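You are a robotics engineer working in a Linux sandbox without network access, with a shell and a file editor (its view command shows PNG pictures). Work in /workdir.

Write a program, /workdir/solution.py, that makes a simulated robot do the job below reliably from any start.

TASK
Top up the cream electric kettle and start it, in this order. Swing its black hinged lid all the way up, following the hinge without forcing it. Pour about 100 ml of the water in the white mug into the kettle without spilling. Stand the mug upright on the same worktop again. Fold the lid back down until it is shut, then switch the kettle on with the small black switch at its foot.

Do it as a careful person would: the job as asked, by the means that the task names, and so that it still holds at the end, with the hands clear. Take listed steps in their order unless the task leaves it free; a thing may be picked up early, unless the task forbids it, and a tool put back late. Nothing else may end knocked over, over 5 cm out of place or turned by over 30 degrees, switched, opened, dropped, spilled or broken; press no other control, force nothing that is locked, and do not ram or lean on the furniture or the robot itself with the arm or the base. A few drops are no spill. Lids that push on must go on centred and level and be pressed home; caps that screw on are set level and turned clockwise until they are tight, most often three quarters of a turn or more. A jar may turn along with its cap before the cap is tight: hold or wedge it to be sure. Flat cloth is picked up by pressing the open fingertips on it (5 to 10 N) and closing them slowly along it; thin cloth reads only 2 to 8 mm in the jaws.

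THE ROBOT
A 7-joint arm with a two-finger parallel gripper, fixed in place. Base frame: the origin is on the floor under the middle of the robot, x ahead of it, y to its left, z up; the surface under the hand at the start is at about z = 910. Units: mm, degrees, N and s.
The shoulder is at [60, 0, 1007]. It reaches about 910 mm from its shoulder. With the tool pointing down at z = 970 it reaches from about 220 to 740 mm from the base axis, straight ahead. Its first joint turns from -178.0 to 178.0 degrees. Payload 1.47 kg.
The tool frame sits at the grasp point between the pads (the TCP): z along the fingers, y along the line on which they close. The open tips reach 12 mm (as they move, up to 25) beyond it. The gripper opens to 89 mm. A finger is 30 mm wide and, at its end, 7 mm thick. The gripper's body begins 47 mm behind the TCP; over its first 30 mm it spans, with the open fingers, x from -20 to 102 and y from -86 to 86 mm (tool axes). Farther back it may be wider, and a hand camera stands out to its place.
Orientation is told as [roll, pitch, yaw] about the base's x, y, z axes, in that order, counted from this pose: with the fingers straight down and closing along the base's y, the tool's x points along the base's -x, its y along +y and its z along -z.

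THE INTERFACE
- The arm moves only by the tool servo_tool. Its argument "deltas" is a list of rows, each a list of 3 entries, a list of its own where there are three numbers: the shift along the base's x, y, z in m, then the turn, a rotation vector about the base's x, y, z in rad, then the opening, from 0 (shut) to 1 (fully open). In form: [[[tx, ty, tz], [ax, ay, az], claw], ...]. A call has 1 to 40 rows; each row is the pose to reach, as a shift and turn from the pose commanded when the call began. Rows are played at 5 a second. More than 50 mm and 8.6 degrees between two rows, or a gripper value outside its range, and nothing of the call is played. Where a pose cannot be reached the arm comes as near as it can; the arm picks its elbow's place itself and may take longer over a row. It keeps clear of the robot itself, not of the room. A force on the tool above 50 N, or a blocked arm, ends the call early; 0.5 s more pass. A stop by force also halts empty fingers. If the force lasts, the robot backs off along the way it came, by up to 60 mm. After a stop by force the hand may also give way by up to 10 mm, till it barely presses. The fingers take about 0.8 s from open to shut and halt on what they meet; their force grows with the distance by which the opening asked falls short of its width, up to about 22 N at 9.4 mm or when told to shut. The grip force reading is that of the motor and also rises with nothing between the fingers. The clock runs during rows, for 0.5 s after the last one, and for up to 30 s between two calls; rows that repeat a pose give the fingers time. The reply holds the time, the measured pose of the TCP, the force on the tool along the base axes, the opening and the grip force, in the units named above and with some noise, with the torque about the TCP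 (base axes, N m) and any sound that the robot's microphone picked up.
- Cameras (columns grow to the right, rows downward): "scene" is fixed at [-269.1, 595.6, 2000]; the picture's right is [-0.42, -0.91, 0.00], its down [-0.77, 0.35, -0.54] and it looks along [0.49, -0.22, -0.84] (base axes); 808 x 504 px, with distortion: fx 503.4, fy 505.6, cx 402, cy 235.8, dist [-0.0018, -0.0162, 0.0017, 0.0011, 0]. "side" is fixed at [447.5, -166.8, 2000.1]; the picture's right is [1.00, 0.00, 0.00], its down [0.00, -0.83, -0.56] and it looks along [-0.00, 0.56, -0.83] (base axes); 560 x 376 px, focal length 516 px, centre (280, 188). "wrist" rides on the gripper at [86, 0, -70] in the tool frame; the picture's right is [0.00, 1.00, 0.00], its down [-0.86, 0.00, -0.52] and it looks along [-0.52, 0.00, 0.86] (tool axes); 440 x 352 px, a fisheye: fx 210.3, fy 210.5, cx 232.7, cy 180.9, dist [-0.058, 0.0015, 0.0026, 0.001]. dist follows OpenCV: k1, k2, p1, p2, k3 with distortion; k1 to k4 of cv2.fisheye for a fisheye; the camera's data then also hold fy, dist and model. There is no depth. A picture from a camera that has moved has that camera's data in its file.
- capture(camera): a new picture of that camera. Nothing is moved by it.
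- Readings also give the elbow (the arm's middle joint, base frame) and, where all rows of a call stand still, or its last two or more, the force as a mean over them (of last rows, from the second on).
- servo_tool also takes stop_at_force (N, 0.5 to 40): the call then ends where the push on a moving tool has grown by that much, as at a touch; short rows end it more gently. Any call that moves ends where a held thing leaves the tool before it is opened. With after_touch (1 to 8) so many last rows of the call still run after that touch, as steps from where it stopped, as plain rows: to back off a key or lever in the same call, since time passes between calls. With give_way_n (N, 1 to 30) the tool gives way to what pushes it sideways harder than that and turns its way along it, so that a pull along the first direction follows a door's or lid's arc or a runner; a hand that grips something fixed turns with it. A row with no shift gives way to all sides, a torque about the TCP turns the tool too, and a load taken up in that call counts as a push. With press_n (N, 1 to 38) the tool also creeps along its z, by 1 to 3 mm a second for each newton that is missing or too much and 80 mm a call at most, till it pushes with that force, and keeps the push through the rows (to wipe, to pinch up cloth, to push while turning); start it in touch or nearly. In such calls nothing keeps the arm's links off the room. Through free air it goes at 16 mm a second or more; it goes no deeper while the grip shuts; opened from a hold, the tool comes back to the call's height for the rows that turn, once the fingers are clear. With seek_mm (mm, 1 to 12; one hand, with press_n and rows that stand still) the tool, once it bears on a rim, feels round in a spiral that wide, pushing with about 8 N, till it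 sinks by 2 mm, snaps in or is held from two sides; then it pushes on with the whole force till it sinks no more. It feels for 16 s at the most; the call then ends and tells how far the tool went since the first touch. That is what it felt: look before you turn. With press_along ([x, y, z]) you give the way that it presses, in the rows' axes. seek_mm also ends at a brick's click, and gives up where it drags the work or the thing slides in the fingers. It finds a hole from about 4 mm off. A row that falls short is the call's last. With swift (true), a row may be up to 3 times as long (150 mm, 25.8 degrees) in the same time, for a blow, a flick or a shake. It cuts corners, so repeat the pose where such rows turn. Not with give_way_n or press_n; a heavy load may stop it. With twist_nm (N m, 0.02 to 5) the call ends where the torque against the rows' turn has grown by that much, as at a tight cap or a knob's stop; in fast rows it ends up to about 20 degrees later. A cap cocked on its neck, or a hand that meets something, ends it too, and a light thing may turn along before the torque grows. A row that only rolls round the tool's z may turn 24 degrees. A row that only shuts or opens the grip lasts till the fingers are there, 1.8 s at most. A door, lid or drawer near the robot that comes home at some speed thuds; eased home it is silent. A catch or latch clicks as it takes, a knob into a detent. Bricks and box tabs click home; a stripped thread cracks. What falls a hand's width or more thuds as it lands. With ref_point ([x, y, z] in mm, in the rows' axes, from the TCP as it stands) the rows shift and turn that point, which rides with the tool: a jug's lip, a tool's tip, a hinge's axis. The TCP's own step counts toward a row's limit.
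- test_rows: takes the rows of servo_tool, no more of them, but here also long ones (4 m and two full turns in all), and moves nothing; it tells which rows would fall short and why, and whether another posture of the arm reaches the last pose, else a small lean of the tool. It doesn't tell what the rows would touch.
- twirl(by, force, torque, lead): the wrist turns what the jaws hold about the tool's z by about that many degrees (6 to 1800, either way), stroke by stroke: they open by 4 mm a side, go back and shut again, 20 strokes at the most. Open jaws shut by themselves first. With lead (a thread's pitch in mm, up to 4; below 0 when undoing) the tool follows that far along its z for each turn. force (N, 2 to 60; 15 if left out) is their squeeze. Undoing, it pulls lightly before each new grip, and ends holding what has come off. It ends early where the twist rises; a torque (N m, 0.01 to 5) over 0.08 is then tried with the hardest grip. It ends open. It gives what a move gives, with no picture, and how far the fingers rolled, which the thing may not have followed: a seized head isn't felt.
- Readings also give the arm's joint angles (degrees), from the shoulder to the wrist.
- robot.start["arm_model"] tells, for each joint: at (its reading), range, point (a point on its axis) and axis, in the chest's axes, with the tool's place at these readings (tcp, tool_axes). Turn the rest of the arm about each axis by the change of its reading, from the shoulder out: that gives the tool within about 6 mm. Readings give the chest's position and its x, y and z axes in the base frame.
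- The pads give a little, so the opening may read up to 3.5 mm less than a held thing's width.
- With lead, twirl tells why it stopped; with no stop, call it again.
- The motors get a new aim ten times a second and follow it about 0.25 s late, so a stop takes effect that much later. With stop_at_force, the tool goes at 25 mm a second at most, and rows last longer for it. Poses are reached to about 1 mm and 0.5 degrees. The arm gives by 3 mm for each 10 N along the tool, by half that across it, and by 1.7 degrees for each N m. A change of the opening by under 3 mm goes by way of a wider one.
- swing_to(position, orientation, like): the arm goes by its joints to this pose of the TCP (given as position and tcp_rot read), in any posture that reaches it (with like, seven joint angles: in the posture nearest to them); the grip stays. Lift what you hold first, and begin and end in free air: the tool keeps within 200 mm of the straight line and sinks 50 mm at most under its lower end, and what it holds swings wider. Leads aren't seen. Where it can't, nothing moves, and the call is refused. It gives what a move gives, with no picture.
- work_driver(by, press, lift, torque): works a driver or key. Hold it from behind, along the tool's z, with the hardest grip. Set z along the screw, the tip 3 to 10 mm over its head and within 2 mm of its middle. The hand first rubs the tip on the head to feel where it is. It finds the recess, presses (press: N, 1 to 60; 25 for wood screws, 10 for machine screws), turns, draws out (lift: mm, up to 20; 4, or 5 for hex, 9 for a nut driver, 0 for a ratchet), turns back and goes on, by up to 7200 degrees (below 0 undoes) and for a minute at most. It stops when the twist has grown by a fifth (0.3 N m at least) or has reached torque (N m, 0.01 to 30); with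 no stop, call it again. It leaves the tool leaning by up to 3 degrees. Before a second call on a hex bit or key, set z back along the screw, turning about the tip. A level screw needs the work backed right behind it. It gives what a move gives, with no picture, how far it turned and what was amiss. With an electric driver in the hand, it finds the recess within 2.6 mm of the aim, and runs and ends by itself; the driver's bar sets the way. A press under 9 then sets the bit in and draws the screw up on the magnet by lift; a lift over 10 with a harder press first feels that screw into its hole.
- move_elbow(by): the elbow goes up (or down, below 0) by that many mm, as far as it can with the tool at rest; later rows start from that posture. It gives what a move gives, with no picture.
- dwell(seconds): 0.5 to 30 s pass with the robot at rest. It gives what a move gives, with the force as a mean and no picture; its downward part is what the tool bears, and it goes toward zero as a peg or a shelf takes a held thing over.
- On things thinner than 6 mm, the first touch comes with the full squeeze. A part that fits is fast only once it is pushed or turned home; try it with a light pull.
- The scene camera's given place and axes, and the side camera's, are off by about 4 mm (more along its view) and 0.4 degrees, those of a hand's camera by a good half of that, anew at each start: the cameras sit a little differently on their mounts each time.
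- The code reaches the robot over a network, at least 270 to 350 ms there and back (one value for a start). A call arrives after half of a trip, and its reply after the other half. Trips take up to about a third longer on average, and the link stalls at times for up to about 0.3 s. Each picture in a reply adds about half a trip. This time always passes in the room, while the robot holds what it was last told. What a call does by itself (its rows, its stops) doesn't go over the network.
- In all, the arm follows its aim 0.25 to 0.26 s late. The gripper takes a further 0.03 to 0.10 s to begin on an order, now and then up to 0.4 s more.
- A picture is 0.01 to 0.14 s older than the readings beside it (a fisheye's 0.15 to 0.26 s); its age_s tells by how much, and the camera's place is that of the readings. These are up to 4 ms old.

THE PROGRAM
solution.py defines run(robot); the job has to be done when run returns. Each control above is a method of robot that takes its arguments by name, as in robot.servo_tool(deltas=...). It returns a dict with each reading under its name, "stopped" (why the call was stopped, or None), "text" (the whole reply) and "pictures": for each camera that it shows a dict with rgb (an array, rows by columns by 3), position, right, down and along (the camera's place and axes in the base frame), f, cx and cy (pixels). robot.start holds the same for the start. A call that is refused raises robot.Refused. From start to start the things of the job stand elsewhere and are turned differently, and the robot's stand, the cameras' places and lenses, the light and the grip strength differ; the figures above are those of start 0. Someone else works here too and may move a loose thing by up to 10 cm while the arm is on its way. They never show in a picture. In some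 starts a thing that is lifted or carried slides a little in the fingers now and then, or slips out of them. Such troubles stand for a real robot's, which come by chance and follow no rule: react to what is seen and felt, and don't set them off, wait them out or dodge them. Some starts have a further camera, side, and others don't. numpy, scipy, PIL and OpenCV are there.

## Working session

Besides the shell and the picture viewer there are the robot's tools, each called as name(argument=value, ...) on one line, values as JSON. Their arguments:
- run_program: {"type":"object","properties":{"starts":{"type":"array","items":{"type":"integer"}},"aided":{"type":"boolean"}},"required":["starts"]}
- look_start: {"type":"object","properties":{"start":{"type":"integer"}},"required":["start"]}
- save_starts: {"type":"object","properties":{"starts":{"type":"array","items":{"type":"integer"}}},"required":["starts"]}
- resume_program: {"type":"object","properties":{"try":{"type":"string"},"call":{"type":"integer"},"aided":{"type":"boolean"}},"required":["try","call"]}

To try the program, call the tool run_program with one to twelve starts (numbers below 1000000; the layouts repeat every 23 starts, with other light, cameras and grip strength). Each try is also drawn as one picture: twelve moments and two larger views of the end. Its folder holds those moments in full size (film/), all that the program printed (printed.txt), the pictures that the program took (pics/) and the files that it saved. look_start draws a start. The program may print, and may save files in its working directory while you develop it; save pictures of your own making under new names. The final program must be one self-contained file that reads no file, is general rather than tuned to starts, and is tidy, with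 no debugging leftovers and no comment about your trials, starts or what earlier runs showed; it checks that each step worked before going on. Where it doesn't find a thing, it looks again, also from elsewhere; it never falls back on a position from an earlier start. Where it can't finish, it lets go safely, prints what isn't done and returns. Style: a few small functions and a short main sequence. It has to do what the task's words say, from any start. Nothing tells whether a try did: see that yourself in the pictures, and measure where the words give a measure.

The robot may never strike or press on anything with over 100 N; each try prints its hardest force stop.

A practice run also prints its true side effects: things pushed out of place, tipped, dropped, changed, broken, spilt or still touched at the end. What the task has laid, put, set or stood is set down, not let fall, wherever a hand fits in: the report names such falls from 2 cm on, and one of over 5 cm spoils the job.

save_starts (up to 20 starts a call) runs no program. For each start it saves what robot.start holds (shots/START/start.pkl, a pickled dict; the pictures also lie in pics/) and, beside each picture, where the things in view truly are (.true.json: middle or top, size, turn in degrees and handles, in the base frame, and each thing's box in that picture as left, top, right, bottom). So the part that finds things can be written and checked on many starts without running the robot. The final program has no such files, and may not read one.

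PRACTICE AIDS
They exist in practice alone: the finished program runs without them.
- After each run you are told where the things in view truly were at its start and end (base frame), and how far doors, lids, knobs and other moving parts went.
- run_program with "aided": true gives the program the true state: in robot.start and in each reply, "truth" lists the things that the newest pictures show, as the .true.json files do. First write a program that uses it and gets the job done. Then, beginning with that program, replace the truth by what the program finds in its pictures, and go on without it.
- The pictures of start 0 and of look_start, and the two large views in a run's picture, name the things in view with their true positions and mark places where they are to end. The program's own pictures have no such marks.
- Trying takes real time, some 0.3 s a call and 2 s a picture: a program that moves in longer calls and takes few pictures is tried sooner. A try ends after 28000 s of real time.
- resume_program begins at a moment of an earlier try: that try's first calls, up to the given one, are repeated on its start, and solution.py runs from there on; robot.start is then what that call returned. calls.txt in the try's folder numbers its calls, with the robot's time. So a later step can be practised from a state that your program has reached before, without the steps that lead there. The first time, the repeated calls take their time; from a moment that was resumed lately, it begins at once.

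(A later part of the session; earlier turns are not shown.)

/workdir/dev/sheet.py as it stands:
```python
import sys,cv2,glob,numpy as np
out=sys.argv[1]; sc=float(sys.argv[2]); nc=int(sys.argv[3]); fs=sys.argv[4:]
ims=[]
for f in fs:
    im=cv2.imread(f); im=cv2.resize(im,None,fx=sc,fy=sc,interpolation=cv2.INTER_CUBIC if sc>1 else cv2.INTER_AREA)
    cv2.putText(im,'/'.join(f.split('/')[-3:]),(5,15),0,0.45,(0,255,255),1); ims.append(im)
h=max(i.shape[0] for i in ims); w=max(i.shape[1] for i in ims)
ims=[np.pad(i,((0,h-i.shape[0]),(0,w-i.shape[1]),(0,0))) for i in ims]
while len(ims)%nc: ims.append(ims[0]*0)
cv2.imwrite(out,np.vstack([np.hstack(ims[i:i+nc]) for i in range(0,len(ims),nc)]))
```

run_program(starts=[14,9,26,6,32,1,2,3,4,8,20,22], aided=true)

```text
start 14: the program ran to its end; ended at 23 s after 15 calls; force stops 0; side effects: none; picture: runs/012_start14/film.png
truly, at the start (base frame, mm): kettle lid middle [499.0, 534.0, 1125.0], turned to -0.0 degrees (shut 0.0, open 82.0); white mug middle [331.0, 373.0, 957.0], turned -64.0 degrees; kettle middle [518.0, 514.0, 1024.0], turned -45.0 degrees; right wash counter worktop top [361.0, 541.0, 910.0], turned -45.0 degrees; kettle switch middle [467.0, 429.0, 948.0], turned to 0.0 degrees (shut 0.0, open 14.0)
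truly, at the end (base frame, mm): kettle lid middle [499.0, 534.0, 1125.0], turned to -0.0 degrees (shut 0.0, open 82.0); white mug middle [331.0, 373.0, 957.0], turned -64.0 degrees; kettle middle [518.0, 514.0, 1024.0], turned -45.0 degrees; right wash counter worktop top [361.0, 541.0, 910.0], turned -45.0 degrees; kettle switch middle [467.0, 429.0, 948.0], turned to 0.0 degrees (shut 0.0, open 14.0); teaspoon middle [410.0, 226.0, 917.0], turned 45.0 degrees; kettle base middle [496.0, 536.0, 921.0], turned -45.0 degrees; top wash counter drawer middle [356.0, 457.0, 787.0], slid to 0.0 (shut 0.0, open 475.0); striped dish cloth middle [137.0, 530.0, 911.0]; teapot lid middle [335.0, 754.0, 1039.0], turned -45.0 degrees; teapot middle [332.0, 757.0, 969.0], turned -45.0 degrees; second wash counter drawer middle [356.0, 457.0, 641.0], slid to 0.0 (shut 0.0, open 475.0); kettle base cord middle [503.0, 752.0, 949.0]; lid middle [735.0, 467.0, 1017.0], turned -45.0 degrees; tea tin middle [735.0, 467.0, 966.0], turned -45.0 degrees
truly, parts that move: kettle lid turns from 0 (shut) to 82 (open) degrees: -0 at the start, -0 to -0 on the way, -0 at the end; kettle switch turns from 0 (shut) to 14 (open) degrees: 0 at the start, 0 to 0 on the way, 0 at the end; top wash counter drawer slides from 0 (shut) to 475 (open) mm: 0 at the start, 0 to 0 on the way, 0 at the end; second wash counter drawer slides from 0 (shut) to 475 (open) mm: 0 at the start, 0 to 0 on the way, 0 at the end
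start 0.0 e 0.0 0.0 q 25 28 125 53 -34 138 -54 F 0.1 0.7 -0.1 w 88.9 
roll 1.5 e 0.8 0.5 q 10 19 120 55 -22 133 -9 F 0.8 0.4 0.1 w 88.9 
out 5.0 e 112.8 26.8 q 44 26 65 21 -39 140 3 F -0.2 -0.5 0.3 w 88.9 
    | out of reach, approached as far as the arm can: row 8 (row 8: the arm is stretched; short by 21.0 mm and 5.0 degrees)
elbow 6.2 e 0.0 0.1 q 41 25 65 25 -36 138 4 F -0.6 -1.4 0.2 w 88.9 
    | out of reach, approached as far as the arm can: row 1
hub 8.8 e 1.7 0.1 q -53 46 147 109 -55 81 46 F 0.2 0.1 -0.7 w 88.9 
MUG [323.1, 389.2, 910.0] -64.0
pre 11.3 e 3.8 0.1 q -35 44 112 106 -74 43 41 F 0.0 -0.2 -0.5 w 44.1 
left 14.8 e 1.2 0.3 q -41 43 135 125 -42 77 49 F -0.4 -0.6 -0.7 w 88.9 
MUG [323.1, 389.2, 910.0] -64.0
right 17.6 e 3.2 0.2 q -57 62 130 124 -52 85 26 F 0.0 -0.1 -0.2 w 88.9 
MUG [323.1, 389.2, 910.0] -64.0
over 19.7 e 2.2 0.1 q -52 57 133 131 -54 74 41 F -0.1 1.0 -0.3 w 88.9 
MUG [323.1, 389.2, 910.0] -64.0
down 21.9 e 1.2 0.3 q -25 40 104 105 -38 87 30 F -1.0 -0.7 0.2 w 88.9 
MUG [323.1, 389.2, 910.0] -64.0

start 9: the program ran to its end; ended at 23 s after 15 calls; force stops 0; side effects: none; picture: runs/012_start9/film.png
truly, at the start (base frame, mm): kettle lid middle [731.0, 24.0, 1125.0], turned to -0.0 degrees (shut 0.0, open 82.0); white mug middle [405.0, 54.0, 957.0], turned 128.0 degrees; kettle middle [730.0, -4.0, 1024.0], turned -90.0 degrees; right wash counter worktop top [638.0, 127.0, 910.0], turned -90.0 degrees; kettle switch middle [633.0, -28.0, 948.0], turned to 0.0 degrees (shut 0.0, open 14.0)
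truly, at the end (base frame, mm): kettle lid middle [731.0, 24.0, 1125.0], turned to -0.0 degrees (shut 0.0, open 82.0); white mug middle [405.0, 54.0, 957.0], turned 128.0 degrees; kettle middle [730.0, -4.0, 1024.0], turned -90.0 degrees; right wash counter worktop top [638.0, 127.0, 910.0], turned -90.0 degrees; kettle switch middle [633.0, -28.0, 948.0], turned to 0.0 degrees (shut 0.0, open 14.0); teaspoon middle [450.0, -130.0, 917.0], turned 0.0 degrees; striped dish cloth middle [472.0, 278.0, 911.0]; top wash counter drawer middle [575.0, 71.0, 787.0], slid to 0.0 (shut 0.0, open 475.0); kettle base middle [730.0, 28.0, 921.0], turned -90.0 degrees; second wash counter drawer middle [575.0, 71.0, 641.0], slid to 0.0 (shut 0.0, open 475.0); teapot lid middle [770.0, 296.0, 1039.0], turned -90.0 degrees; teapot middle [770.0, 300.0, 969.0], turned -90.0 degrees
truly, parts that move: kettle lid turns from 0 (shut) to 82 (open) degrees: -0 at the start, -0 to -0 on the way, -0 at the end; kettle switch turns from 0 (shut) to 14 (open) degrees: 0 at the start, 0 to 0 on the way, 0 at the end; top wash counter drawer slides from 0 (shut) to 475 (open) mm: 0 at the start, 0 to 0 on the way, 0 at the end; second wash counter drawer slides from 0 (shut) to 475 (open) mm: 0 at the start, 0 to 0 on the way, 0 at the end
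start 0.0 e 0.0 0.0 q -121 -42 32 61 42 149 122 F -0.1 0.4 -0.1 w 88.8 
roll 2.3 e 0.6 0.4 q -81 -27 36 66 22 134 26 F -0.1 0.4 0.5 w 88.8 
out 4.7 e 62.8 16.6 q -159 -26 118 22 36 140 7 F -0.1 -0.2 0.4 w 88.8 
    | out of reach, approached as far as the arm can: row 6 (row 6: the arm is stretched; short by 8.0 mm and 2.0 degrees)
elbow 6.3 e 0.1 0.1 q -159 -26 118 22 36 140 7 F 0.0 0.1 -0.9 w 88.8 
    | out of reach, approached as far as the arm can: row 1
hub 9.3 e 1.8 0.2 q -79 -59 32 111 59 87 -37 F 0.5 0.3 -0.2 w 88.8 
MUG [416.1, 39.8, 910.0] 128.0
pre 11.8 e 1.5 0.3 q -92 -48 62 108 86 58 -56 F 0.0 0.0 -0.3 w 44.1 
left 15.6 e 2.1 0.1 q -66 -88 33 134 56 112 -37 F -0.7 0.1 0.1 w 88.8 
MUG [416.1, 39.8, 910.0] 128.0
right 18.3 e 0.3 0.1 q -83 -63 32 136 45 94 -65 F -0.3 -0.2 -0.4 w 88.8 
MUG [416.1, 39.8, 910.0] 128.0
over 20.4 e 3.8 0.1 q -72 -81 33 143 57 98 -52 F -0.4 -0.2 -0.5 w 88.8 
MUG [416.1, 39.8, 910.0] 128.0
down 22.7 e 1.6 0.1 q -85 -66 54 124 49 103 -48 F 0.6 0.8 0.2 w 88.8 
MUG [416.1, 39.8, 910.0] 128.0

start 26: the program ran to its end; ended at 25 s after 15 calls; force stops 0; side effects: none; picture: runs/012_start26/film.png
truly, at the start (base frame, mm): kettle lid middle [534.0, 499.0, 1125.0], turned to -0.0 degrees (shut 0.0, open 82.0); white mug middle [321.0, 336.0, 957.0], turned -149.0 degrees; kettle middle [554.0, 479.0, 1024.0], turned -45.0 degrees; right wash counter worktop top [396.0, 506.0, 910.0], turned -45.0 degrees; kettle switch middle [503.0, 393.0, 948.0], turned to 0.0 degrees (shut 0.0, open 14.0)
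truly, at the end (base frame, mm): kettle lid middle [534.0, 499.0, 1125.0], turned to -0.0 degrees (shut 0.0, open 82.0); white mug middle [321.0, 336.0, 957.0], turned -149.0 degrees; kettle middle [554.0, 479.0, 1024.0], turned -45.0 degrees; right wash counter worktop top [396.0, 506.0, 910.0], turned -45.0 degrees; kettle switch middle [503.0, 393.0, 948.0], turned to 0.0 degrees (shut 0.0, open 14.0); teaspoon middle [445.0, 191.0, 917.0], turned 45.0 degrees; striped dish cloth middle [172.0, 495.0, 911.0]; kettle base middle [532.0, 501.0, 921.0], turned -45.0 degrees; teapot lid middle [370.0, 719.0, 1039.0], turned -45.0 degrees; teapot middle [367.0, 721.0, 969.0], turned -45.0 degrees; kettle base cord middle [538.0, 716.0, 949.0]; lid middle [771.0, 432.0, 1017.0], turned -45.0 degrees; tea tin middle [771.0, 432.0, 966.0], turned -45.0 degrees
truly, parts that move: kettle lid turns from 0 (shut) to 82 (open) degrees: -0 at the start, -0 to -0 on the way, -0 at the end; kettle switch turns from 0 (shut) to 14 (open) degrees: 0 at the start, 0 to 0 on the way, 0 at the end
start 0.0 e 0.0 0.0 q -103 -38 35 63 37 144 137 F -0.1 -0.5 0.7 w 88.9 
roll 2.4 e 0.8 0.2 q -58 -23 32 67 16 132 25 F -0.3 -0.7 0.7 w 88.9 
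out 5.7 e 89.4 21.8 q -120 -22 135 27 21 135 9 F 0.6 0.8 -0.1 w 88.9 
    | out of reach, approached as far as the arm can: row 10 (row 10: the arm is stretched; short by 30.0 mm and 7.0 degrees)
elbow 6.9 e 0.5 0.0 q -120 -22 134 27 21 135 9 F -0.4 0.0 0.0 w 88.9 
    | out of reach, approached as far as the arm can: row 1
hub 9.5 e 0.8 0.3 q -78 42 151 112 -40 69 31 F 0.5 -0.7 0.2 w 88.9 
MUG [336.4, 345.3, 910.0] -149.0
pre 12.2 e 1.6 0.2 q -53 26 110 109 -40 25 18 F 0.8 -1.2 -1.2 w 43.7 
left 15.9 e 1.8 0.3 q -69 37 151 129 -29 70 41 F -0.3 0.5 -0.1 w 88.2 
MUG [336.4, 345.3, 910.0] -149.0
right 18.9 e 0.8 0.1 q -79 53 136 128 -39 77 17 F 0.1 0.8 0.1 w 88.2 
MUG [336.4, 345.3, 910.0] -149.0
over 21.3 e 0.8 0.4 q -76 49 143 137 -40 64 31 F 0.7 0.9 -0.3 w 88.2 
MUG [336.4, 345.3, 910.0] -149.0
down 23.8 e 1.1 0.1 q -54 20 115 113 -18 76 15 F -0.1 0.0 0.4 w 88.2 
MUG [336.4, 345.3, 910.0] -149.0

start 6: the program ran to its end; ended at 22 s after 15 calls; force stops 0; side effects: none; picture: runs/012_start6/film.png
truly, at the start (base frame, mm): kettle lid middle [535.0, 428.0, 1125.0], turned to -0.0 degrees (shut 0.0, open 82.0); white mug middle [427.0, 217.0, 957.0], turned -139.0 degrees; kettle middle [554.0, 408.0, 1024.0], turned -45.0 degrees; right wash counter worktop top [396.0, 435.0, 910.0], turned -45.0 degrees; kettle switch middle [503.0, 322.0, 948.0], turned to 0.0 degrees (shut 0.0, open 14.0)
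truly, at the end (base frame, mm): kettle lid middle [535.0, 428.0, 1125.0], turned to -0.0 degrees (shut 0.0, open 82.0); white mug middle [427.0, 217.0, 957.0], turned -139.0 degrees; kettle middle [554.0, 408.0, 1024.0], turned -45.0 degrees; right wash counter worktop top [396.0, 435.0, 910.0], turned -45.0 degrees; kettle switch middle [503.0, 322.0, 948.0], turned to 0.0 degrees (shut 0.0, open 14.0); teaspoon middle [445.0, 120.0, 917.0], turned 45.0 degrees; kettle base middle [532.0, 430.0, 921.0], turned -45.0 degrees; lid middle [771.0, 361.0, 1017.0], turned -45.0 degrees; striped dish cloth middle [172.0, 424.0, 911.0]; tea tin middle [771.0, 361.0, 966.0], turned -45.0 degrees; teapot lid middle [370.0, 648.0, 1039.0], turned -45.0 degrees; kettle base cord middle [539.0, 646.0, 949.0]; teapot middle [368.0, 651.0, 969.0], turned -45.0 degrees
truly, parts that move: kettle lid turns from 0 (shut) to 82 (open) degrees: -0 at the start, -0 to -0 on the way, -0 at the end; kettle switch turns from 0 (shut) to 14 (open) degrees: 0 at the start, 0 to 0 on the way, 0 at the end
start 0.0 e 0.0 0.0 q 91 -32 -37 65 -28 138 -143 F 0.0 0.7 0.3 w 88.9 
roll 2.5 e 0.2 0.2 q 46 -20 -25 67 -11 130 -22 F 0.1 0.9 0.8 w 88.9 
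out 5.2 e 23.0 0.5 q 45 22 -15 23 8 135 -8 F -1.0 0.3 0.0 w 88.9 
    | out of reach, approached as far as the arm can: row 8 (row 8: the arm is stretched; short by 26.0 mm and 1.0 degrees)
elbow 6.3 e 0.3 0.1 q 45 22 -15 23 8 135 -8 F 0.1 -0.3 0.9 w 88.9 
    | out of reach, approached as far as the arm can: row 1
hub 8.7 e 3.6 0.3 q 63 -44 -13 119 -15 63 7 F 0.6 0.2 -0.6 w 88.9 
MUG [440.6, 228.8, 910.0] -139.0
pre 11.2 e 3.5 0.3 q 84 -22 -39 120 -2 20 -13 F -0.2 -0.6 0.0 w 44.7 
left 14.6 e 2.7 0.4 q 62 -32 -9 131 -13 64 27 F 0.5 0.3 0.2 w 88.9 
MUG [440.6, 228.8, 910.0] -139.0
right 17.4 e 1.6 0.2 q 56 -39 -32 130 -20 66 1 F 0.4 -0.6 0.2 w 88.9 
MUG [440.6, 228.8, 910.0] -139.0
over 19.5 e 2.1 0.5 q 58 -39 -20 138 -20 55 16 F 0.1 -0.2 -0.1 w 88.9 
MUG [440.6, 228.8, 910.0] -139.0
down 21.9 e 3.0 0.3 q 63 -8 -30 113 -4 74 3 F -0.1 -0.1 -0.4 w 88.9 
MUG [440.6, 228.8, 910.0] -139.0

start 32: the program ran to its end; ended at 25 s after 15 calls; force stops 0; side effects: none; picture: runs/012_start32/film.png
truly, at the start (base frame, mm): kettle lid middle [731.0, 24.0, 1125.0], turned to -0.0 degrees (shut 0.0, open 82.0); white mug middle [405.0, 54.0, 957.0], turned 128.0 degrees; kettle middle [730.0, -4.0, 1024.0], turned -90.0 degrees; right wash counter worktop top [638.0, 127.0, 910.0], turned -90.0 degrees; kettle switch middle [633.0, -28.0, 948.0], turned to 0.0 degrees (shut 0.0, open 14.0)
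truly, at the end (base frame, mm): kettle lid middle [731.0, 24.0, 1125.0], turned to -0.0 degrees (shut 0.0, open 82.0); white mug middle [405.0, 54.0, 957.0], turned 128.0 degrees; kettle middle [730.0, -4.0, 1024.0], turned -90.0 degrees; right wash counter worktop top [638.0, 127.0, 910.0], turned -90.0 degrees; kettle switch middle [633.0, -28.0, 948.0], turned to 0.0 degrees (shut 0.0, open 14.0); teaspoon middle [450.0, -130.0, 917.0], turned 0.0 degrees; striped dish cloth middle [472.0, 278.0, 911.0]; top wash counter drawer middle [575.0, 71.0, 787.0], slid to 0.0 (shut 0.0, open 475.0); kettle base middle [730.0, 28.0, 921.0], turned -90.0 degrees; second wash counter drawer middle [575.0, 71.0, 641.0], slid to 0.0 (shut 0.0, open 475.0); teapot lid middle [770.0, 296.0, 1039.0], turned -90.0 degrees
truly, parts that move: kettle lid turns from 0 (shut) to 82 (open) degrees: -0 at the start, -0 to -0 on the way, -0 at the end; kettle switch turns from 0 (shut) to 14 (open) degrees: 0 at the start, 0 to 0 on the way, 0 at the end; top wash counter drawer slides from 0 (shut) to 475 (open) mm: 0 at the start, 0 to 0 on the way, 0 at the end; second wash counter drawer slides from 0 (shut) to 475 (open) mm: 0 at the start, 0 to 0 on the way, 0 at the end
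start 0.0 e 0.0 0.0 q -42 -14 -2 66 -1 128 135 F 0.4 0.6 -0.2 w 88.9 
roll 2.4 e 0.4 0.4 q -20 -15 -17 66 -6 129 5 F -0.4 -0.7 -0.4 w 88.9 
out 5.9 e 73.2 9.4 q -3 20 2 25 -1 135 8 F 0.3 -1.0 0.3 w 88.9 
    | out of reach, approached as far as the arm can: row 8 (row 8: the arm is stretched; short by 34.0 mm and 4.0 degrees)
elbow 7.0 e 0.1 0.0 q -3 20 2 24 -1 136 8 F 0.5 -0.3 0.4 w 88.9 
    | out of reach, approached as far as the arm can: row 1
hub 10.2 e 3.8 0.1 q -2 -36 4 116 1 59 2 F 0.9 0.4 -0.4 w 88.9 
MUG [416.1, 39.8, 910.0] 128.0
pre 12.9 e 1.7 0.2 q 9 -11 -7 115 17 18 -21 F -0.1 -0.1 -0.1 w 44.1 
left 16.7 e 5.2 0.2 q 9 -50 15 141 7 70 13 F 0.2 0.0 -0.5 w 88.7 
MUG [416.1, 39.8, 910.0] 128.0
right 19.6 e 6.2 0.1 q 2 -49 -15 140 -6 70 -15 F -0.2 -0.1 0.1 w 88.7 
MUG [416.1, 39.8, 910.0] 128.0
over 21.8 e 3.5 0.3 q 5 -56 0 150 0 61 -1 F -0.1 0.2 0.7 w 88.7 
MUG [416.1, 39.8, 910.0] 128.0
down 24.2 e 3.8 0.2 q 5 -24 1 130 0 74 -1 F 0.1 -1.1 0.4 w 88.7 
MUG [416.1, 39.8, 910.0] 128.0

start 1: the program ran to its end; ended at 22 s after 15 calls; force stops 0; side effects: none; picture: runs/012_start1/film.png
truly, at the start (base frame, mm): kettle lid middle [534.0, 499.0, 1125.0], turned to -0.0 degrees (shut 0.0, open 82.0); white mug middle [319.0, 284.0, 957.0], turned 100.0 degrees; kettle middle [554.0, 479.0, 1024.0], turned -45.0 degrees; right wash counter worktop top [396.0, 506.0, 910.0], turned -45.0 degrees; kettle switch middle [503.0, 393.0, 948.0], turned to 0.0 degrees (shut 0.0, open 14.0)
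truly, at the end (base frame, mm): kettle lid middle [534.0, 499.0, 1125.0], turned to -0.0 degrees (shut 0.0, open 82.0); white mug middle [319.0, 284.0, 957.0], turned 100.0 degrees; kettle middle [554.0, 479.0, 1024.0], turned -45.0 degrees; right wash counter worktop top [396.0, 506.0, 910.0], turned -45.0 degrees; kettle switch middle [503.0, 393.0, 948.0], turned to 0.0 degrees (shut 0.0, open 14.0); teaspoon middle [445.0, 191.0, 917.0], turned 45.0 degrees; striped dish cloth middle [172.0, 495.0, 911.0]; top wash counter drawer middle [391.0, 422.0, 787.0], slid to 0.0 (shut 0.0, open 475.0); kettle base middle [532.0, 501.0, 921.0], turned -45.0 degrees; second wash counter drawer middle [391.0, 422.0, 641.0], slid to 0.0 (shut 0.0, open 475.0)
truly, parts that move: kettle lid turns from 0 (shut) to 82 (open) degrees: -0 at the start, -0 to -0 on the way, -0 at the end; kettle switch turns from 0 (shut) to 14 (open) degrees: 0 at the start, 0 to 0 on the way, 0 at the end; top wash counter drawer slides from 0 (shut) to 475 (open) mm: 0 at the start, 0 to 0 on the way, 0 at the end; second wash counter drawer slides from 0 (shut) to 475 (open) mm: 0 at the start, 0 to 0 on the way, 0 at the end
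start 0.0 e 0.0 0.0 q 81 -25 -35 66 -20 133 -145 F -0.5 0.0 0.0 w 88.6 
roll 2.4 e 1.7 0.3 q 41 -18 -18 68 -7 129 -16 F -0.1 0.3 1.1 w 88.6 
out 4.6 e 88.3 2.7 q 44 21 -7 23 3 136 -2 F -0.5 -0.2 1.6 w 88.6 
    | out of reach, approached as far as the arm can: row 7 (row 7: the arm is stretched; short by 16.0 mm and 0.0 degrees)
elbow 5.7 e 0.8 0.1 q 44 21 -7 23 3 136 -2 F 0.4 -0.4 0.1 w 88.6 
    | out of reach, approached as far as the arm can: row 1
hub 8.0 e 2.1 0.5 q 51 -33 -2 114 -4 57 6 F 0.2 0.0 0.2 w 88.6 
MUG [322.1, 266.3, 910.0] 100.0
pre 10.5 e 3.1 0.2 q 62 -7 -14 111 16 19 -20 F 0.3 0.2 -0.5 w 44.0 
left 14.2 e 3.3 0.5 q 59 -45 7 140 0 68 19 F -0.2 0.8 0.5 w 88.6 
MUG [322.1, 266.3, 910.0] 100.0
right 16.9 e 1.1 0.5 q 51 -48 -20 138 -12 70 -8 F -0.1 0.9 -0.7 w 88.6 
MUG [322.1, 266.3, 910.0] 100.0
over 19.0 e 4.0 0.4 q 55 -52 -6 148 -7 60 7 F 0.1 -0.2 0.9 w 88.6 
MUG [322.1, 266.3, 910.0] 100.0
down 21.2 e 1.5 0.3 q 56 -21 -9 126 -3 74 3 F 0.1 -0.2 0.2 w 88.6 
MUG [322.1, 266.3, 910.0] 100.0

start 2: the program ran to its end; ended at 22 s after 15 calls; force stops 0; side effects: none; picture: runs/012_start2/film.png
truly, at the start (base frame, mm): kettle lid middle [605.0, 499.0, 1125.0], turned to -0.0 degrees (shut 0.0, open 82.0); white mug middle [352.0, 258.0, 957.0], turned -100.0 degrees; kettle middle [625.0, 479.0, 1024.0], turned -45.0 degrees; right wash counter worktop top [467.0, 506.0, 910.0], turned -45.0 degrees; kettle switch middle [573.0, 393.0, 948.0], turned to 0.0 degrees (shut 0.0, open 14.0)
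truly, at the end (base frame, mm): kettle lid middle [605.0, 499.0, 1125.0], turned to -0.0 degrees (shut 0.0, open 82.0); white mug middle [352.0, 258.0, 957.0], turned -100.0 degrees; kettle middle [625.0, 479.0, 1024.0], turned -45.0 degrees; right wash counter worktop top [467.0, 506.0, 910.0], turned -45.0 degrees; kettle switch middle [573.0, 393.0, 948.0], turned to 0.0 degrees (shut 0.0, open 14.0); teaspoon middle [516.0, 191.0, 917.0], turned 45.0 degrees; striped dish cloth middle [243.0, 495.0, 911.0]; top wash counter drawer middle [462.0, 422.0, 787.0], slid to 0.0 (shut 0.0, open 475.0); kettle base middle [602.0, 501.0, 921.0], turned -45.0 degrees; second wash counter drawer middle [462.0, 422.0, 641.0], slid to 0.0 (shut 0.0, open 475.0)
truly, parts that move: kettle lid turns from 0 (shut) to 82 (open) degrees: -0 at the start, -0 to -0 on the way, -0 at the end; kettle switch turns from 0 (shut) to 14 (open) degrees: 0 at the start, 0 to 0 on the way, 0 at the end; top wash counter drawer slides from 0 (shut) to 475 (open) mm: 0 at the start, 0 to 0 on the way, 0 at the end; second wash counter drawer slides from 0 (shut) to 475 (open) mm: 0 at the start, 0 to 0 on the way, 0 at the end
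start 0.0 e 0.0 0.0 q 44 -14 3 65 1 128 -132 F 0.1 0.0 0.0 w 88.8 
roll 2.4 e 1.1 0.4 q 23 -15 17 66 6 128 -5 F -0.1 0.7 0.2 w 88.8 
out 4.3 e 139.1 1.7 q 38 22 19 20 -11 138 1 F 0.2 0.4 -0.6 w 88.8 
    | out of reach, approached as far as the arm can: row 4 (row 4: the arm is stretched; short by 25.0 mm and 0.0 degrees)
elbow 5.5 e 0.3 0.1 q 36 20 20 25 -9 137 1 F 0.6 1.0 -0.3 w 88.8 
    | out of reach, approached as far as the arm can: row 1
hub 7.9 e 1.8 0.4 q 23 -25 12 108 13 56 -12 F -0.9 -0.2 0.6 w 88.8 
MUG [355.1, 275.7, 910.0] -100.0
pre 10.4 e 2.3 0.2 q 29 3 13 99 28 23 -34 F 0.1 0.7 -0.2 w 44.1 
left 14.3 e 3.3 0.3 q 33 -44 22 136 14 67 6 F 0.5 0.1 -0.7 w 89.1 
MUG [355.1, 275.7, 910.0] -100.0
right 17.2 e 2.9 0.3 q 26 -39 -3 136 4 66 -21 F 0.7 0.3 -0.7 w 89.1 
MUG [355.1, 275.7, 910.0] -100.0
over 19.3 e 2.1 0.1 q 30 -46 9 145 11 56 -9 F 0.5 0.1 1.1 w 89.1 
MUG [355.1, 275.7, 910.0] -100.0
down 21.7 e 1.7 0.4 q 27 -15 14 121 4 73 -3 F -0.2 0.1 0.1 w 89.1 
MUG [355.1, 275.7, 910.0] -100.0

start 3: the program ran to its end; ended at 21 s after 15 calls; force stops 0; side effects: none; picture: runs/012_start3/film.png
truly, at the start (base frame, mm): kettle lid middle [534.0, 499.0, 1125.0], turned to -0.0 degrees (shut 0.0, open 82.0); white mug middle [321.0, 336.0, 957.0], turned -149.0 degrees; kettle middle [554.0, 479.0, 1024.0], turned -45.0 degrees; right wash counter worktop top [396.0, 506.0, 910.0], turned -45.0 degrees; kettle switch middle [503.0, 393.0, 948.0], turned to 0.0 degrees (shut 0.0, open 14.0); teaspoon middle [445.0, 191.0, 917.0], turned 45.0 degrees
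truly, at the end (base frame, mm): kettle lid middle [534.0, 499.0, 1125.0], turned to -0.0 degrees (shut 0.0, open 82.0); white mug middle [321.0, 336.0, 957.0], turned -149.0 degrees; kettle middle [554.0, 479.0, 1024.0], turned -45.0 degrees; right wash counter worktop top [396.0, 506.0, 910.0], turned -45.0 degrees; kettle switch middle [503.0, 393.0, 948.0], turned to 0.0 degrees (shut 0.0, open 14.0); teaspoon middle [445.0, 191.0, 917.0], turned 45.0 degrees; striped dish cloth middle [172.0, 495.0, 911.0]; top wash counter drawer middle [391.0, 422.0, 787.0], slid to 0.0 (shut 0.0, open 475.0); kettle base middle [532.0, 501.0, 921.0], turned -45.0 degrees; teapot lid middle [370.0, 719.0, 1039.0], turned -45.0 degrees; teapot middle [367.0, 721.0, 969.0], turned -45.0 degrees; second wash counter drawer middle [391.0, 422.0, 641.0], slid to 0.0 (shut 0.0, open 475.0); kettle base cord middle [538.0, 716.0, 949.0]; lid middle [771.0, 432.0, 1017.0], turned -45.0 degrees; tea tin middle [771.0, 432.0, 966.0], turned -45.0 degrees
truly, parts that move: kettle lid turns from 0 (shut) to 82 (open) degrees: -0 at the start, -0 to -0 on the way, -0 at the end; kettle switch turns from 0 (shut) to 14 (open) degrees: 0 at the start, 0 to 0 on the way, 0 at the end; top wash counter drawer slides from 0 (shut) to 475 (open) mm: 0 at the start, 0 to 0 on the way, 0 at the end; second wash counter drawer slides from 0 (shut) to 475 (open) mm: 0 at the start, 0 to 0 on the way, 0 at the end
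start 0.0 e 0.0 0.0 q 32 0 6 51 0 130 -142 F 0.0 -0.7 0.1 w 88.5 
roll 2.3 e 0.1 0.3 q 30 0 8 51 0 129 0 F -0.5 0.2 -0.3 w 88.5 
out 3.9 e 93.4 4.0 q 38 19 12 26 -6 136 4 F -0.4 -0.2 0.0 w 88.5 
    | out of reach, approached as far as the arm can: row 3 (row 3: the arm is stretched; short by 29.0 mm and 1.0 degrees)
elbow 5.0 e 0.2 0.0 q 38 19 12 26 -6 136 4 F 0.3 0.3 0.3 w 88.5 
    | out of reach, approached as far as the arm can: row 1
hub 7.2 e 1.1 0.4 q 34 -34 9 114 8 58 -4 F 0.0 0.2 0.5 w 88.5 
MUG [336.4, 345.3, 910.0] -149.0
pre 9.6 e 2.7 0.2 q 42 -7 4 110 23 20 -26 F -0.6 0.2 0.0 w 44.2 
left 13.0 e 1.0 0.3 q 41 -35 22 131 10 64 8 F -0.1 -0.3 -0.3 w 88.6 
MUG [336.4, 345.3, 910.0] -149.0
right 15.7 e 1.5 0.2 q 34 -31 -2 131 5 63 -21 F -0.1 -1.2 1.0 w 88.6 
MUG [336.4, 345.3, 910.0] -149.0
over 17.8 e 1.6 0.1 q 38 -37 10 139 10 52 -8 F 0.7 -0.8 -0.2 w 88.6 
MUG [336.4, 345.3, 910.0] -149.0
down 20.0 e 0.4 0.2 q 35 -7 15 114 2 73 -2 F -0.5 0.0 0.3 w 88.6 
MUG [336.4, 345.3, 910.0] -149.0

start 4: the program ran to its end; ended at 22 s after 15 calls; force stops 0; side effects: none; picture: runs/012_start4/film.png
truly, at the start (base frame, mm): kettle lid middle [499.0, 463.0, 1125.0], turned to -0.0 degrees (shut 0.0, open 82.0); white mug middle [278.0, 209.0, 957.0], turned -61.0 degrees; kettle middle [519.0, 443.0, 1024.0], turned -45.0 degrees; right wash counter worktop top [361.0, 471.0, 910.0], turned -45.0 degrees; kettle switch middle [467.0, 358.0, 948.0], turned to 0.0 degrees (shut 0.0, open 14.0)
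truly, at the end (base frame, mm): kettle lid middle [499.0, 463.0, 1125.0], turned to -0.0 degrees (shut 0.0, open 82.0); white mug middle [278.0, 209.0, 957.0], turned -61.0 degrees; kettle middle [519.0, 443.0, 1024.0], turned -45.0 degrees; right wash counter worktop top [361.0, 471.0, 910.0], turned -45.0 degrees; kettle switch middle [467.0, 358.0, 948.0], turned to 0.0 degrees (shut 0.0, open 14.0); teaspoon middle [410.0, 156.0, 917.0], turned 45.0 degrees; striped dish cloth middle [137.0, 460.0, 911.0]; top wash counter drawer middle [356.0, 386.0, 787.0], slid to 0.0 (shut 0.0, open 475.0); kettle base middle [496.0, 465.0, 921.0], turned -45.0 degrees; second wash counter drawer middle [356.0, 386.0, 641.0], slid to 0.0 (shut 0.0, open 475.0)
truly, parts that move: kettle lid turns from 0 (shut) to 82 (open) degrees: -0 at the start, -0 to -0 on the way, -0 at the end; kettle switch turns from 0 (shut) to 14 (open) degrees: 0 at the start, 0 to 0 on the way, 0 at the end; top wash counter drawer slides from 0 (shut) to 475 (open) mm: 0 at the start, 0 to 0 on the way, 0 at the end; second wash counter drawer slides from 0 (shut) to 475 (open) mm: 0 at the start, 0 to 0 on the way, 0 at the end
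start 0.0 e 0.0 0.0 q 70 -11 -1 62 0 128 -110 F 0.3 0.3 -0.8 w 89.0 
roll 2.4 e 0.5 0.1 q 55 -11 10 62 2 128 -3 F -0.1 0.0 -0.5 w 89.0 
out 4.2 e 21.0 2.2 q 47 19 4 29 -2 132 2 F 0.8 0.7 0.3 w 89.0 
    | out of reach, approached as far as the arm can: row 5 (row 5: the arm is stretched; short by 20.0 mm and 2.0 degrees)
elbow 5.3 e 0.6 0.1 q 47 19 4 29 -2 132 2 F -0.3 0.2 -0.1 w 89.0 
    | out of reach, approached as far as the arm can: row 1
hub 7.7 e 0.9 0.2 q 48 -42 1 119 -2 62 4 F 0.6 0.6 -0.5 w 89.0 
MUG [269.3, 224.7, 910.0] -61.0
pre 10.2 e 2.2 0.3 q 60 -17 -12 121 10 19 -17 F 0.3 0.2 0.0 w 44.4 
left 13.9 e 1.3 0.4 q 57 -59 13 144 6 77 17 F -1.2 -0.4 0.3 w 88.6 
MUG [269.3, 224.7, 910.0] -61.0
right 16.7 e 1.2 0.4 q 49 -62 -19 144 -13 79 -10 F 0.3 -0.8 -0.1 w 88.6 
MUG [269.3, 224.7, 910.0] -61.0
over 18.9 e 2.6 0.4 q 53 -68 -3 153 -5 70 5 F 0.1 0.2 0.9 w 88.6 
MUG [269.3, 224.7, 910.0] -61.0
down 21.2 e 1.4 0.3 q 54 -34 -5 136 -3 78 3 F -0.2 0.0 -0.1 w 88.6 
MUG [269.3, 224.7, 910.0] -61.0

start 8: the program ran to its end; ended at 22 s after 15 calls; force stops 0; side effects: none; picture: runs/012_start8/film.png
truly, at the start (base frame, mm): kettle lid middle [534.0, 569.0, 1125.0], turned to -0.0 degrees (shut 0.0, open 82.0); white mug middle [305.0, 319.0, 957.0], turned -103.0 degrees; kettle middle [554.0, 549.0, 1024.0], turned -45.0 degrees; right wash counter worktop top [396.0, 577.0, 910.0], turned -45.0 degrees; kettle switch middle [503.0, 464.0, 948.0], turned to 0.0 degrees (shut 0.0, open 14.0)
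truly, at the end (base frame, mm): kettle lid middle [534.0, 569.0, 1125.0], turned to -0.0 degrees (shut 0.0, open 82.0); white mug middle [305.0, 319.0, 957.0], turned -103.0 degrees; kettle middle [554.0, 549.0, 1024.0], turned -45.0 degrees; right wash counter worktop top [396.0, 577.0, 910.0], turned -45.0 degrees; kettle switch middle [503.0, 464.0, 948.0], turned to 0.0 degrees (shut 0.0, open 14.0); teaspoon middle [445.0, 262.0, 917.0], turned 45.0 degrees; striped dish cloth middle [172.0, 566.0, 911.0]; top wash counter drawer middle [391.0, 492.0, 787.0], slid to 0.0 (shut 0.0, open 475.0); kettle base middle [532.0, 572.0, 921.0], turned -45.0 degrees; second wash counter drawer middle [391.0, 492.0, 641.0], slid to 0.0 (shut 0.0, open 475.0)
truly, parts that move: kettle lid turns from 0 (shut) to 82 (open) degrees: -0 at the start, -0 to -0 on the way, -0 at the end; kettle switch turns from 0 (shut) to 14 (open) degrees: 0 at the start, 0 to 0 on the way, 0 at the end; top wash counter drawer slides from 0 (shut) to 475 (open) mm: 0 at the start, 0 to 0 on the way, 0 at the end; second wash counter drawer slides from 0 (shut) to 475 (open) mm: 0 at the start, 0 to 0 on the way, 0 at the end
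start 0.0 e 0.0 0.0 q 73 6 -4 42 1 132 -111 F -0.2 1.2 0.9 w 88.9 
roll 2.4 e 1.0 0.3 q 75 7 -7 41 1 132 0 F 0.0 -0.2 -0.2 w 88.9 
out 3.6 e 181.3 19.8 q 69 20 -9 22 4 139 -1 F 0.1 0.2 -0.4 w 88.9 
    | out of reach, approached as far as the arm can: row 2 (row 2: the arm is stretched; short by 34.0 mm and 4.0 degrees)
elbow 5.1 e 0.7 0.1 q 69 19 -8 24 4 138 -1 F -0.1 0.7 0.8 w 88.9 
    | out of reach, approached as far as the arm can: row 1
hub 7.4 e 2.3 0.4 q 70 -24 -10 107 -16 57 18 F 1.2 -0.6 0.6 w 88.9 
MUG [309.0, 336.5, 910.0] -103.0
pre 9.9 e 3.1 0.2 q 73 3 -23 100 14 20 -15 F 0.5 -0.1 0.5 w 44.1 
left 13.7 e 3.3 0.4 q 81 -36 -4 134 -11 66 26 F -0.6 0.6 0.6 w 88.6 
MUG [309.0, 336.5, 910.0] -103.0
right 16.5 e 2.2 0.3 q 74 -43 -30 133 -20 68 0 F -0.5 0.8 -0.2 w 88.6 
MUG [309.0, 336.5, 910.0] -103.0
over 18.7 e 3.1 0.1 q 76 -44 -17 142 -18 56 15 F 0.4 -0.1 0.5 w 88.6 
MUG [309.0, 336.5, 910.0] -103.0
down 21.0 e 2.7 0.4 q 82 -14 -26 118 -6 74 5 F -0.1 -0.5 0.4 w 88.6 
MUG [309.0, 336.5, 910.0] -103.0

start 20: the program ran to its end; ended at 23 s after 15 calls; force stops 0; side effects: none; picture: runs/012_start20/film.png
truly, at the start (base frame, mm): kettle lid middle [570.0, 463.0, 1125.0], turned to -0.0 degrees (shut 0.0, open 82.0); white mug middle [409.0, 375.0, 957.0], turned -112.0 degrees; kettle middle [589.0, 443.0, 1024.0], turned -45.0 degrees; right wash counter worktop top [432.0, 471.0, 910.0], turned -45.0 degrees; kettle switch middle [538.0, 358.0, 948.0], turned to 0.0 degrees (shut 0.0, open 14.0)
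truly, at the end (base frame, mm): kettle lid middle [570.0, 463.0, 1125.0], turned to -0.0 degrees (shut 0.0, open 82.0); white mug middle [409.0, 375.0, 957.0], turned -112.0 degrees; kettle middle [589.0, 443.0, 1024.0], turned -45.0 degrees; right wash counter worktop top [432.0, 471.0, 910.0], turned -45.0 degrees; kettle switch middle [538.0, 358.0, 948.0], turned to 0.0 degrees (shut 0.0, open 14.0); kettle base middle [567.0, 466.0, 921.0], turned -45.0 degrees; striped dish cloth middle [207.0, 460.0, 911.0]; teaspoon middle [481.0, 156.0, 917.0], turned 45.0 degrees; teapot lid middle [405.0, 684.0, 1039.0], turned -45.0 degrees; teapot middle [403.0, 686.0, 969.0], turned -45.0 degrees; kettle base cord middle [574.0, 681.0, 949.0]; kettle plug middle [592.0, 734.0, 1090.0], turned -45.0 degrees; lid middle [806.0, 396.0, 1017.0], turned -45.0 degrees; tea tin middle [806.0, 396.0, 966.0], turned -45.0 degrees
truly, parts that move: kettle lid turns from 0 (shut) to 82 (open) degrees: -0 at the start, -0 to -0 on the way, -0 at the end; kettle switch turns from 0 (shut) to 14 (open) degrees: 0 at the start, 0 to 0 on the way, 0 at the end
start 0.0 e 0.0 0.0 q 90 -31 -37 65 -27 137 -143 F -0.3 0.3 0.0 w 88.8 
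roll 2.4 e 0.7 0.3 q 45 -19 -24 67 -10 130 -21 F -0.1 0.0 -0.3 w 88.8 
out 4.9 e 94.4 2.2 q 41 21 -16 24 8 136 -11 F 0.4 0.8 -0.4 w 88.8 
    | out of reach, approached as far as the arm can: row 7 (row 7: the arm is stretched; short by 21.0 mm and 0.0 degrees)
elbow 6.1 e 1.2 0.1 q 41 21 -16 24 8 136 -11 F 0.0 -0.8 -1.1 w 88.8 
    | out of reach, approached as far as the arm can: row 1
hub 8.4 e 3.3 0.2 q 62 -35 -13 114 -12 58 6 F 0.6 0.7 0.1 w 88.8 
MUG [415.7, 391.7, 910.0] -112.0
pre 11.1 e 1.6 0.2 q 81 -9 -38 110 18 21 -28 F -0.1 -0.4 -0.2 w 43.9 
left 14.9 e 2.1 0.1 q 70 -15 -6 118 -8 60 19 F 0.2 -0.4 0.8 w 88.9 
MUG [415.7, 391.7, 910.0] -112.0
right 17.8 e 1.7 0.2 q 64 -17 -27 118 -5 60 -10 F -0.2 -0.8 -0.4 w 88.9 
MUG [415.7, 391.7, 910.0] -112.0
over 20.1 e 0.1 0.2 q 68 -20 -17 126 -9 48 7 F -0.6 1.1 -0.2 w 88.9 
MUG [415.7, 391.7, 910.0] -112.0
down 22.5 e 1.7 0.2 q 67 11 -21 93 4 77 -3 F -0.6 0.5 -0.7 w 88.9 
MUG [415.7, 391.7, 910.0] -112.0

start 22: the program ran to its end; ended at 23 s after 15 calls; force stops 0; side effects: none; picture: runs/012_start22/film.png
truly, at the start (base frame, mm): kettle lid middle [499.0, 463.0, 1125.0], turned to -0.0 degrees (shut 0.0, open 82.0); white mug middle [340.0, 280.0, 957.0], turned -17.0 degrees; kettle middle [518.0, 443.0, 1024.0], turned -45.0 degrees; right wash counter worktop top [361.0, 471.0, 910.0], turned -45.0 degrees; kettle switch middle [467.0, 358.0, 948.0], turned to 0.0 degrees (shut 0.0, open 14.0)
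truly, at the end (base frame, mm): kettle lid middle [499.0, 463.0, 1125.0], turned to -0.0 degrees (shut 0.0, open 82.0); white mug middle [340.0, 280.0, 957.0], turned -17.0 degrees; kettle middle [518.0, 443.0, 1024.0], turned -45.0 degrees; right wash counter worktop top [361.0, 471.0, 910.0], turned -45.0 degrees; kettle switch middle [467.0, 358.0, 948.0], turned to 0.0 degrees (shut 0.0, open 14.0); teaspoon middle [410.0, 156.0, 917.0], turned 45.0 degrees; top wash counter drawer middle [356.0, 386.0, 787.0], slid to 0.0 (shut 0.0, open 475.0); kettle base middle [496.0, 465.0, 921.0], turned -45.0 degrees; striped dish cloth middle [137.0, 460.0, 911.0]; teapot lid middle [335.0, 683.0, 1039.0], turned -45.0 degrees; second wash counter drawer middle [356.0, 386.0, 641.0], slid to 0.0 (shut 0.0, open 475.0); teapot middle [332.0, 686.0, 969.0], turned -45.0 degrees; lid middle [735.0, 396.0, 1017.0], turned -45.0 degrees; tea tin middle [735.0, 396.0, 966.0], turned -45.0 degrees; kettle base cord middle [503.0, 681.0, 949.0]
truly, parts that move: kettle lid turns from 0 (shut) to 82 (open) degrees: -0 at the start, -0 to -0 on the way, -0 at the end; kettle switch turns from 0 (shut) to 14 (open) degrees: 0 at the start, 0 to 0 on the way, 0 at the end; top wash counter drawer slides from 0 (shut) to 475 (open) mm: 0 at the start, 0 to 0 on the way, 0 at the end; second wash counter drawer slides from 0 (shut) to 475 (open) mm: 0 at the start, 0 to 0 on the way, 0 at the end
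start 0.0 e 0.0 0.0 q 44 -7 -5 49 -1 137 -142 F -0.1 0.8 0.1 w 88.8 
roll 2.4 e 1.0 0.4 q 31 -7 5 50 1 137 -1 F -0.4 0.6 0.3 w 88.8 
out 4.4 e 36.3 1.4 q 43 22 11 19 -6 139 5 F -0.1 -0.2 0.0 w 88.8 
    | out of reach, approached as far as the arm can: row 5 (row 5: the arm is stretched; short by 36.0 mm and 1.0 degrees)
elbow 5.8 e 0.4 0.1 q 43 22 11 19 -6 139 5 F 0.3 1.0 0.4 w 88.8 
    | out of reach, approached as far as the arm can: row 1
hub 8.3 e 1.7 0.5 q 27 -44 12 119 14 63 -7 F -0.5 -0.9 0.5 w 88.8 
MUG [322.8, 285.3, 910.0] -17.0
pre 10.9 e 2.9 0.5 q 37 -17 8 120 27 21 -28 F 0.1 0.1 -0.5 w 44.4 
left 14.6 e 4.0 0.4 q 34 -48 24 137 16 70 3 F 0.3 -0.2 0.7 w 89.0 
MUG [322.8, 285.3, 910.0] -17.0
right 17.5 e 2.1 0.3 q 26 -42 -1 138 6 68 -24 F 0.2 0.5 -0.4 w 89.0 
MUG [322.8, 285.3, 910.0] -17.0
over 19.7 e 1.7 0.4 q 31 -50 12 146 14 59 -11 F 0.1 0.0 -0.2 w 89.0 
MUG [322.8, 285.3, 910.0] -17.0
down 22.1 e 3.0 0.4 q 26 -18 19 123 6 74 -5 F 0.4 0.6 -0.4 w 89.0 
MUG [322.8, 285.3, 910.0] -17.0
```

```bash
cd /workdir; ls runs/012_start1/pics | grep png | tr '\n' ' '; python dev/sheet.py dev/v.png 1 4 $(for s in 1 2 6 20; do ls runs/012_start$s/pics/*wrist.png | tail -4; done)
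```

```text
000_scene.png 000_side.png 000_wrist.png 006_wrist.png 008_wrist.png 011_wrist.png 013_wrist.png 015_wrist.png 018_wrist.png 
```

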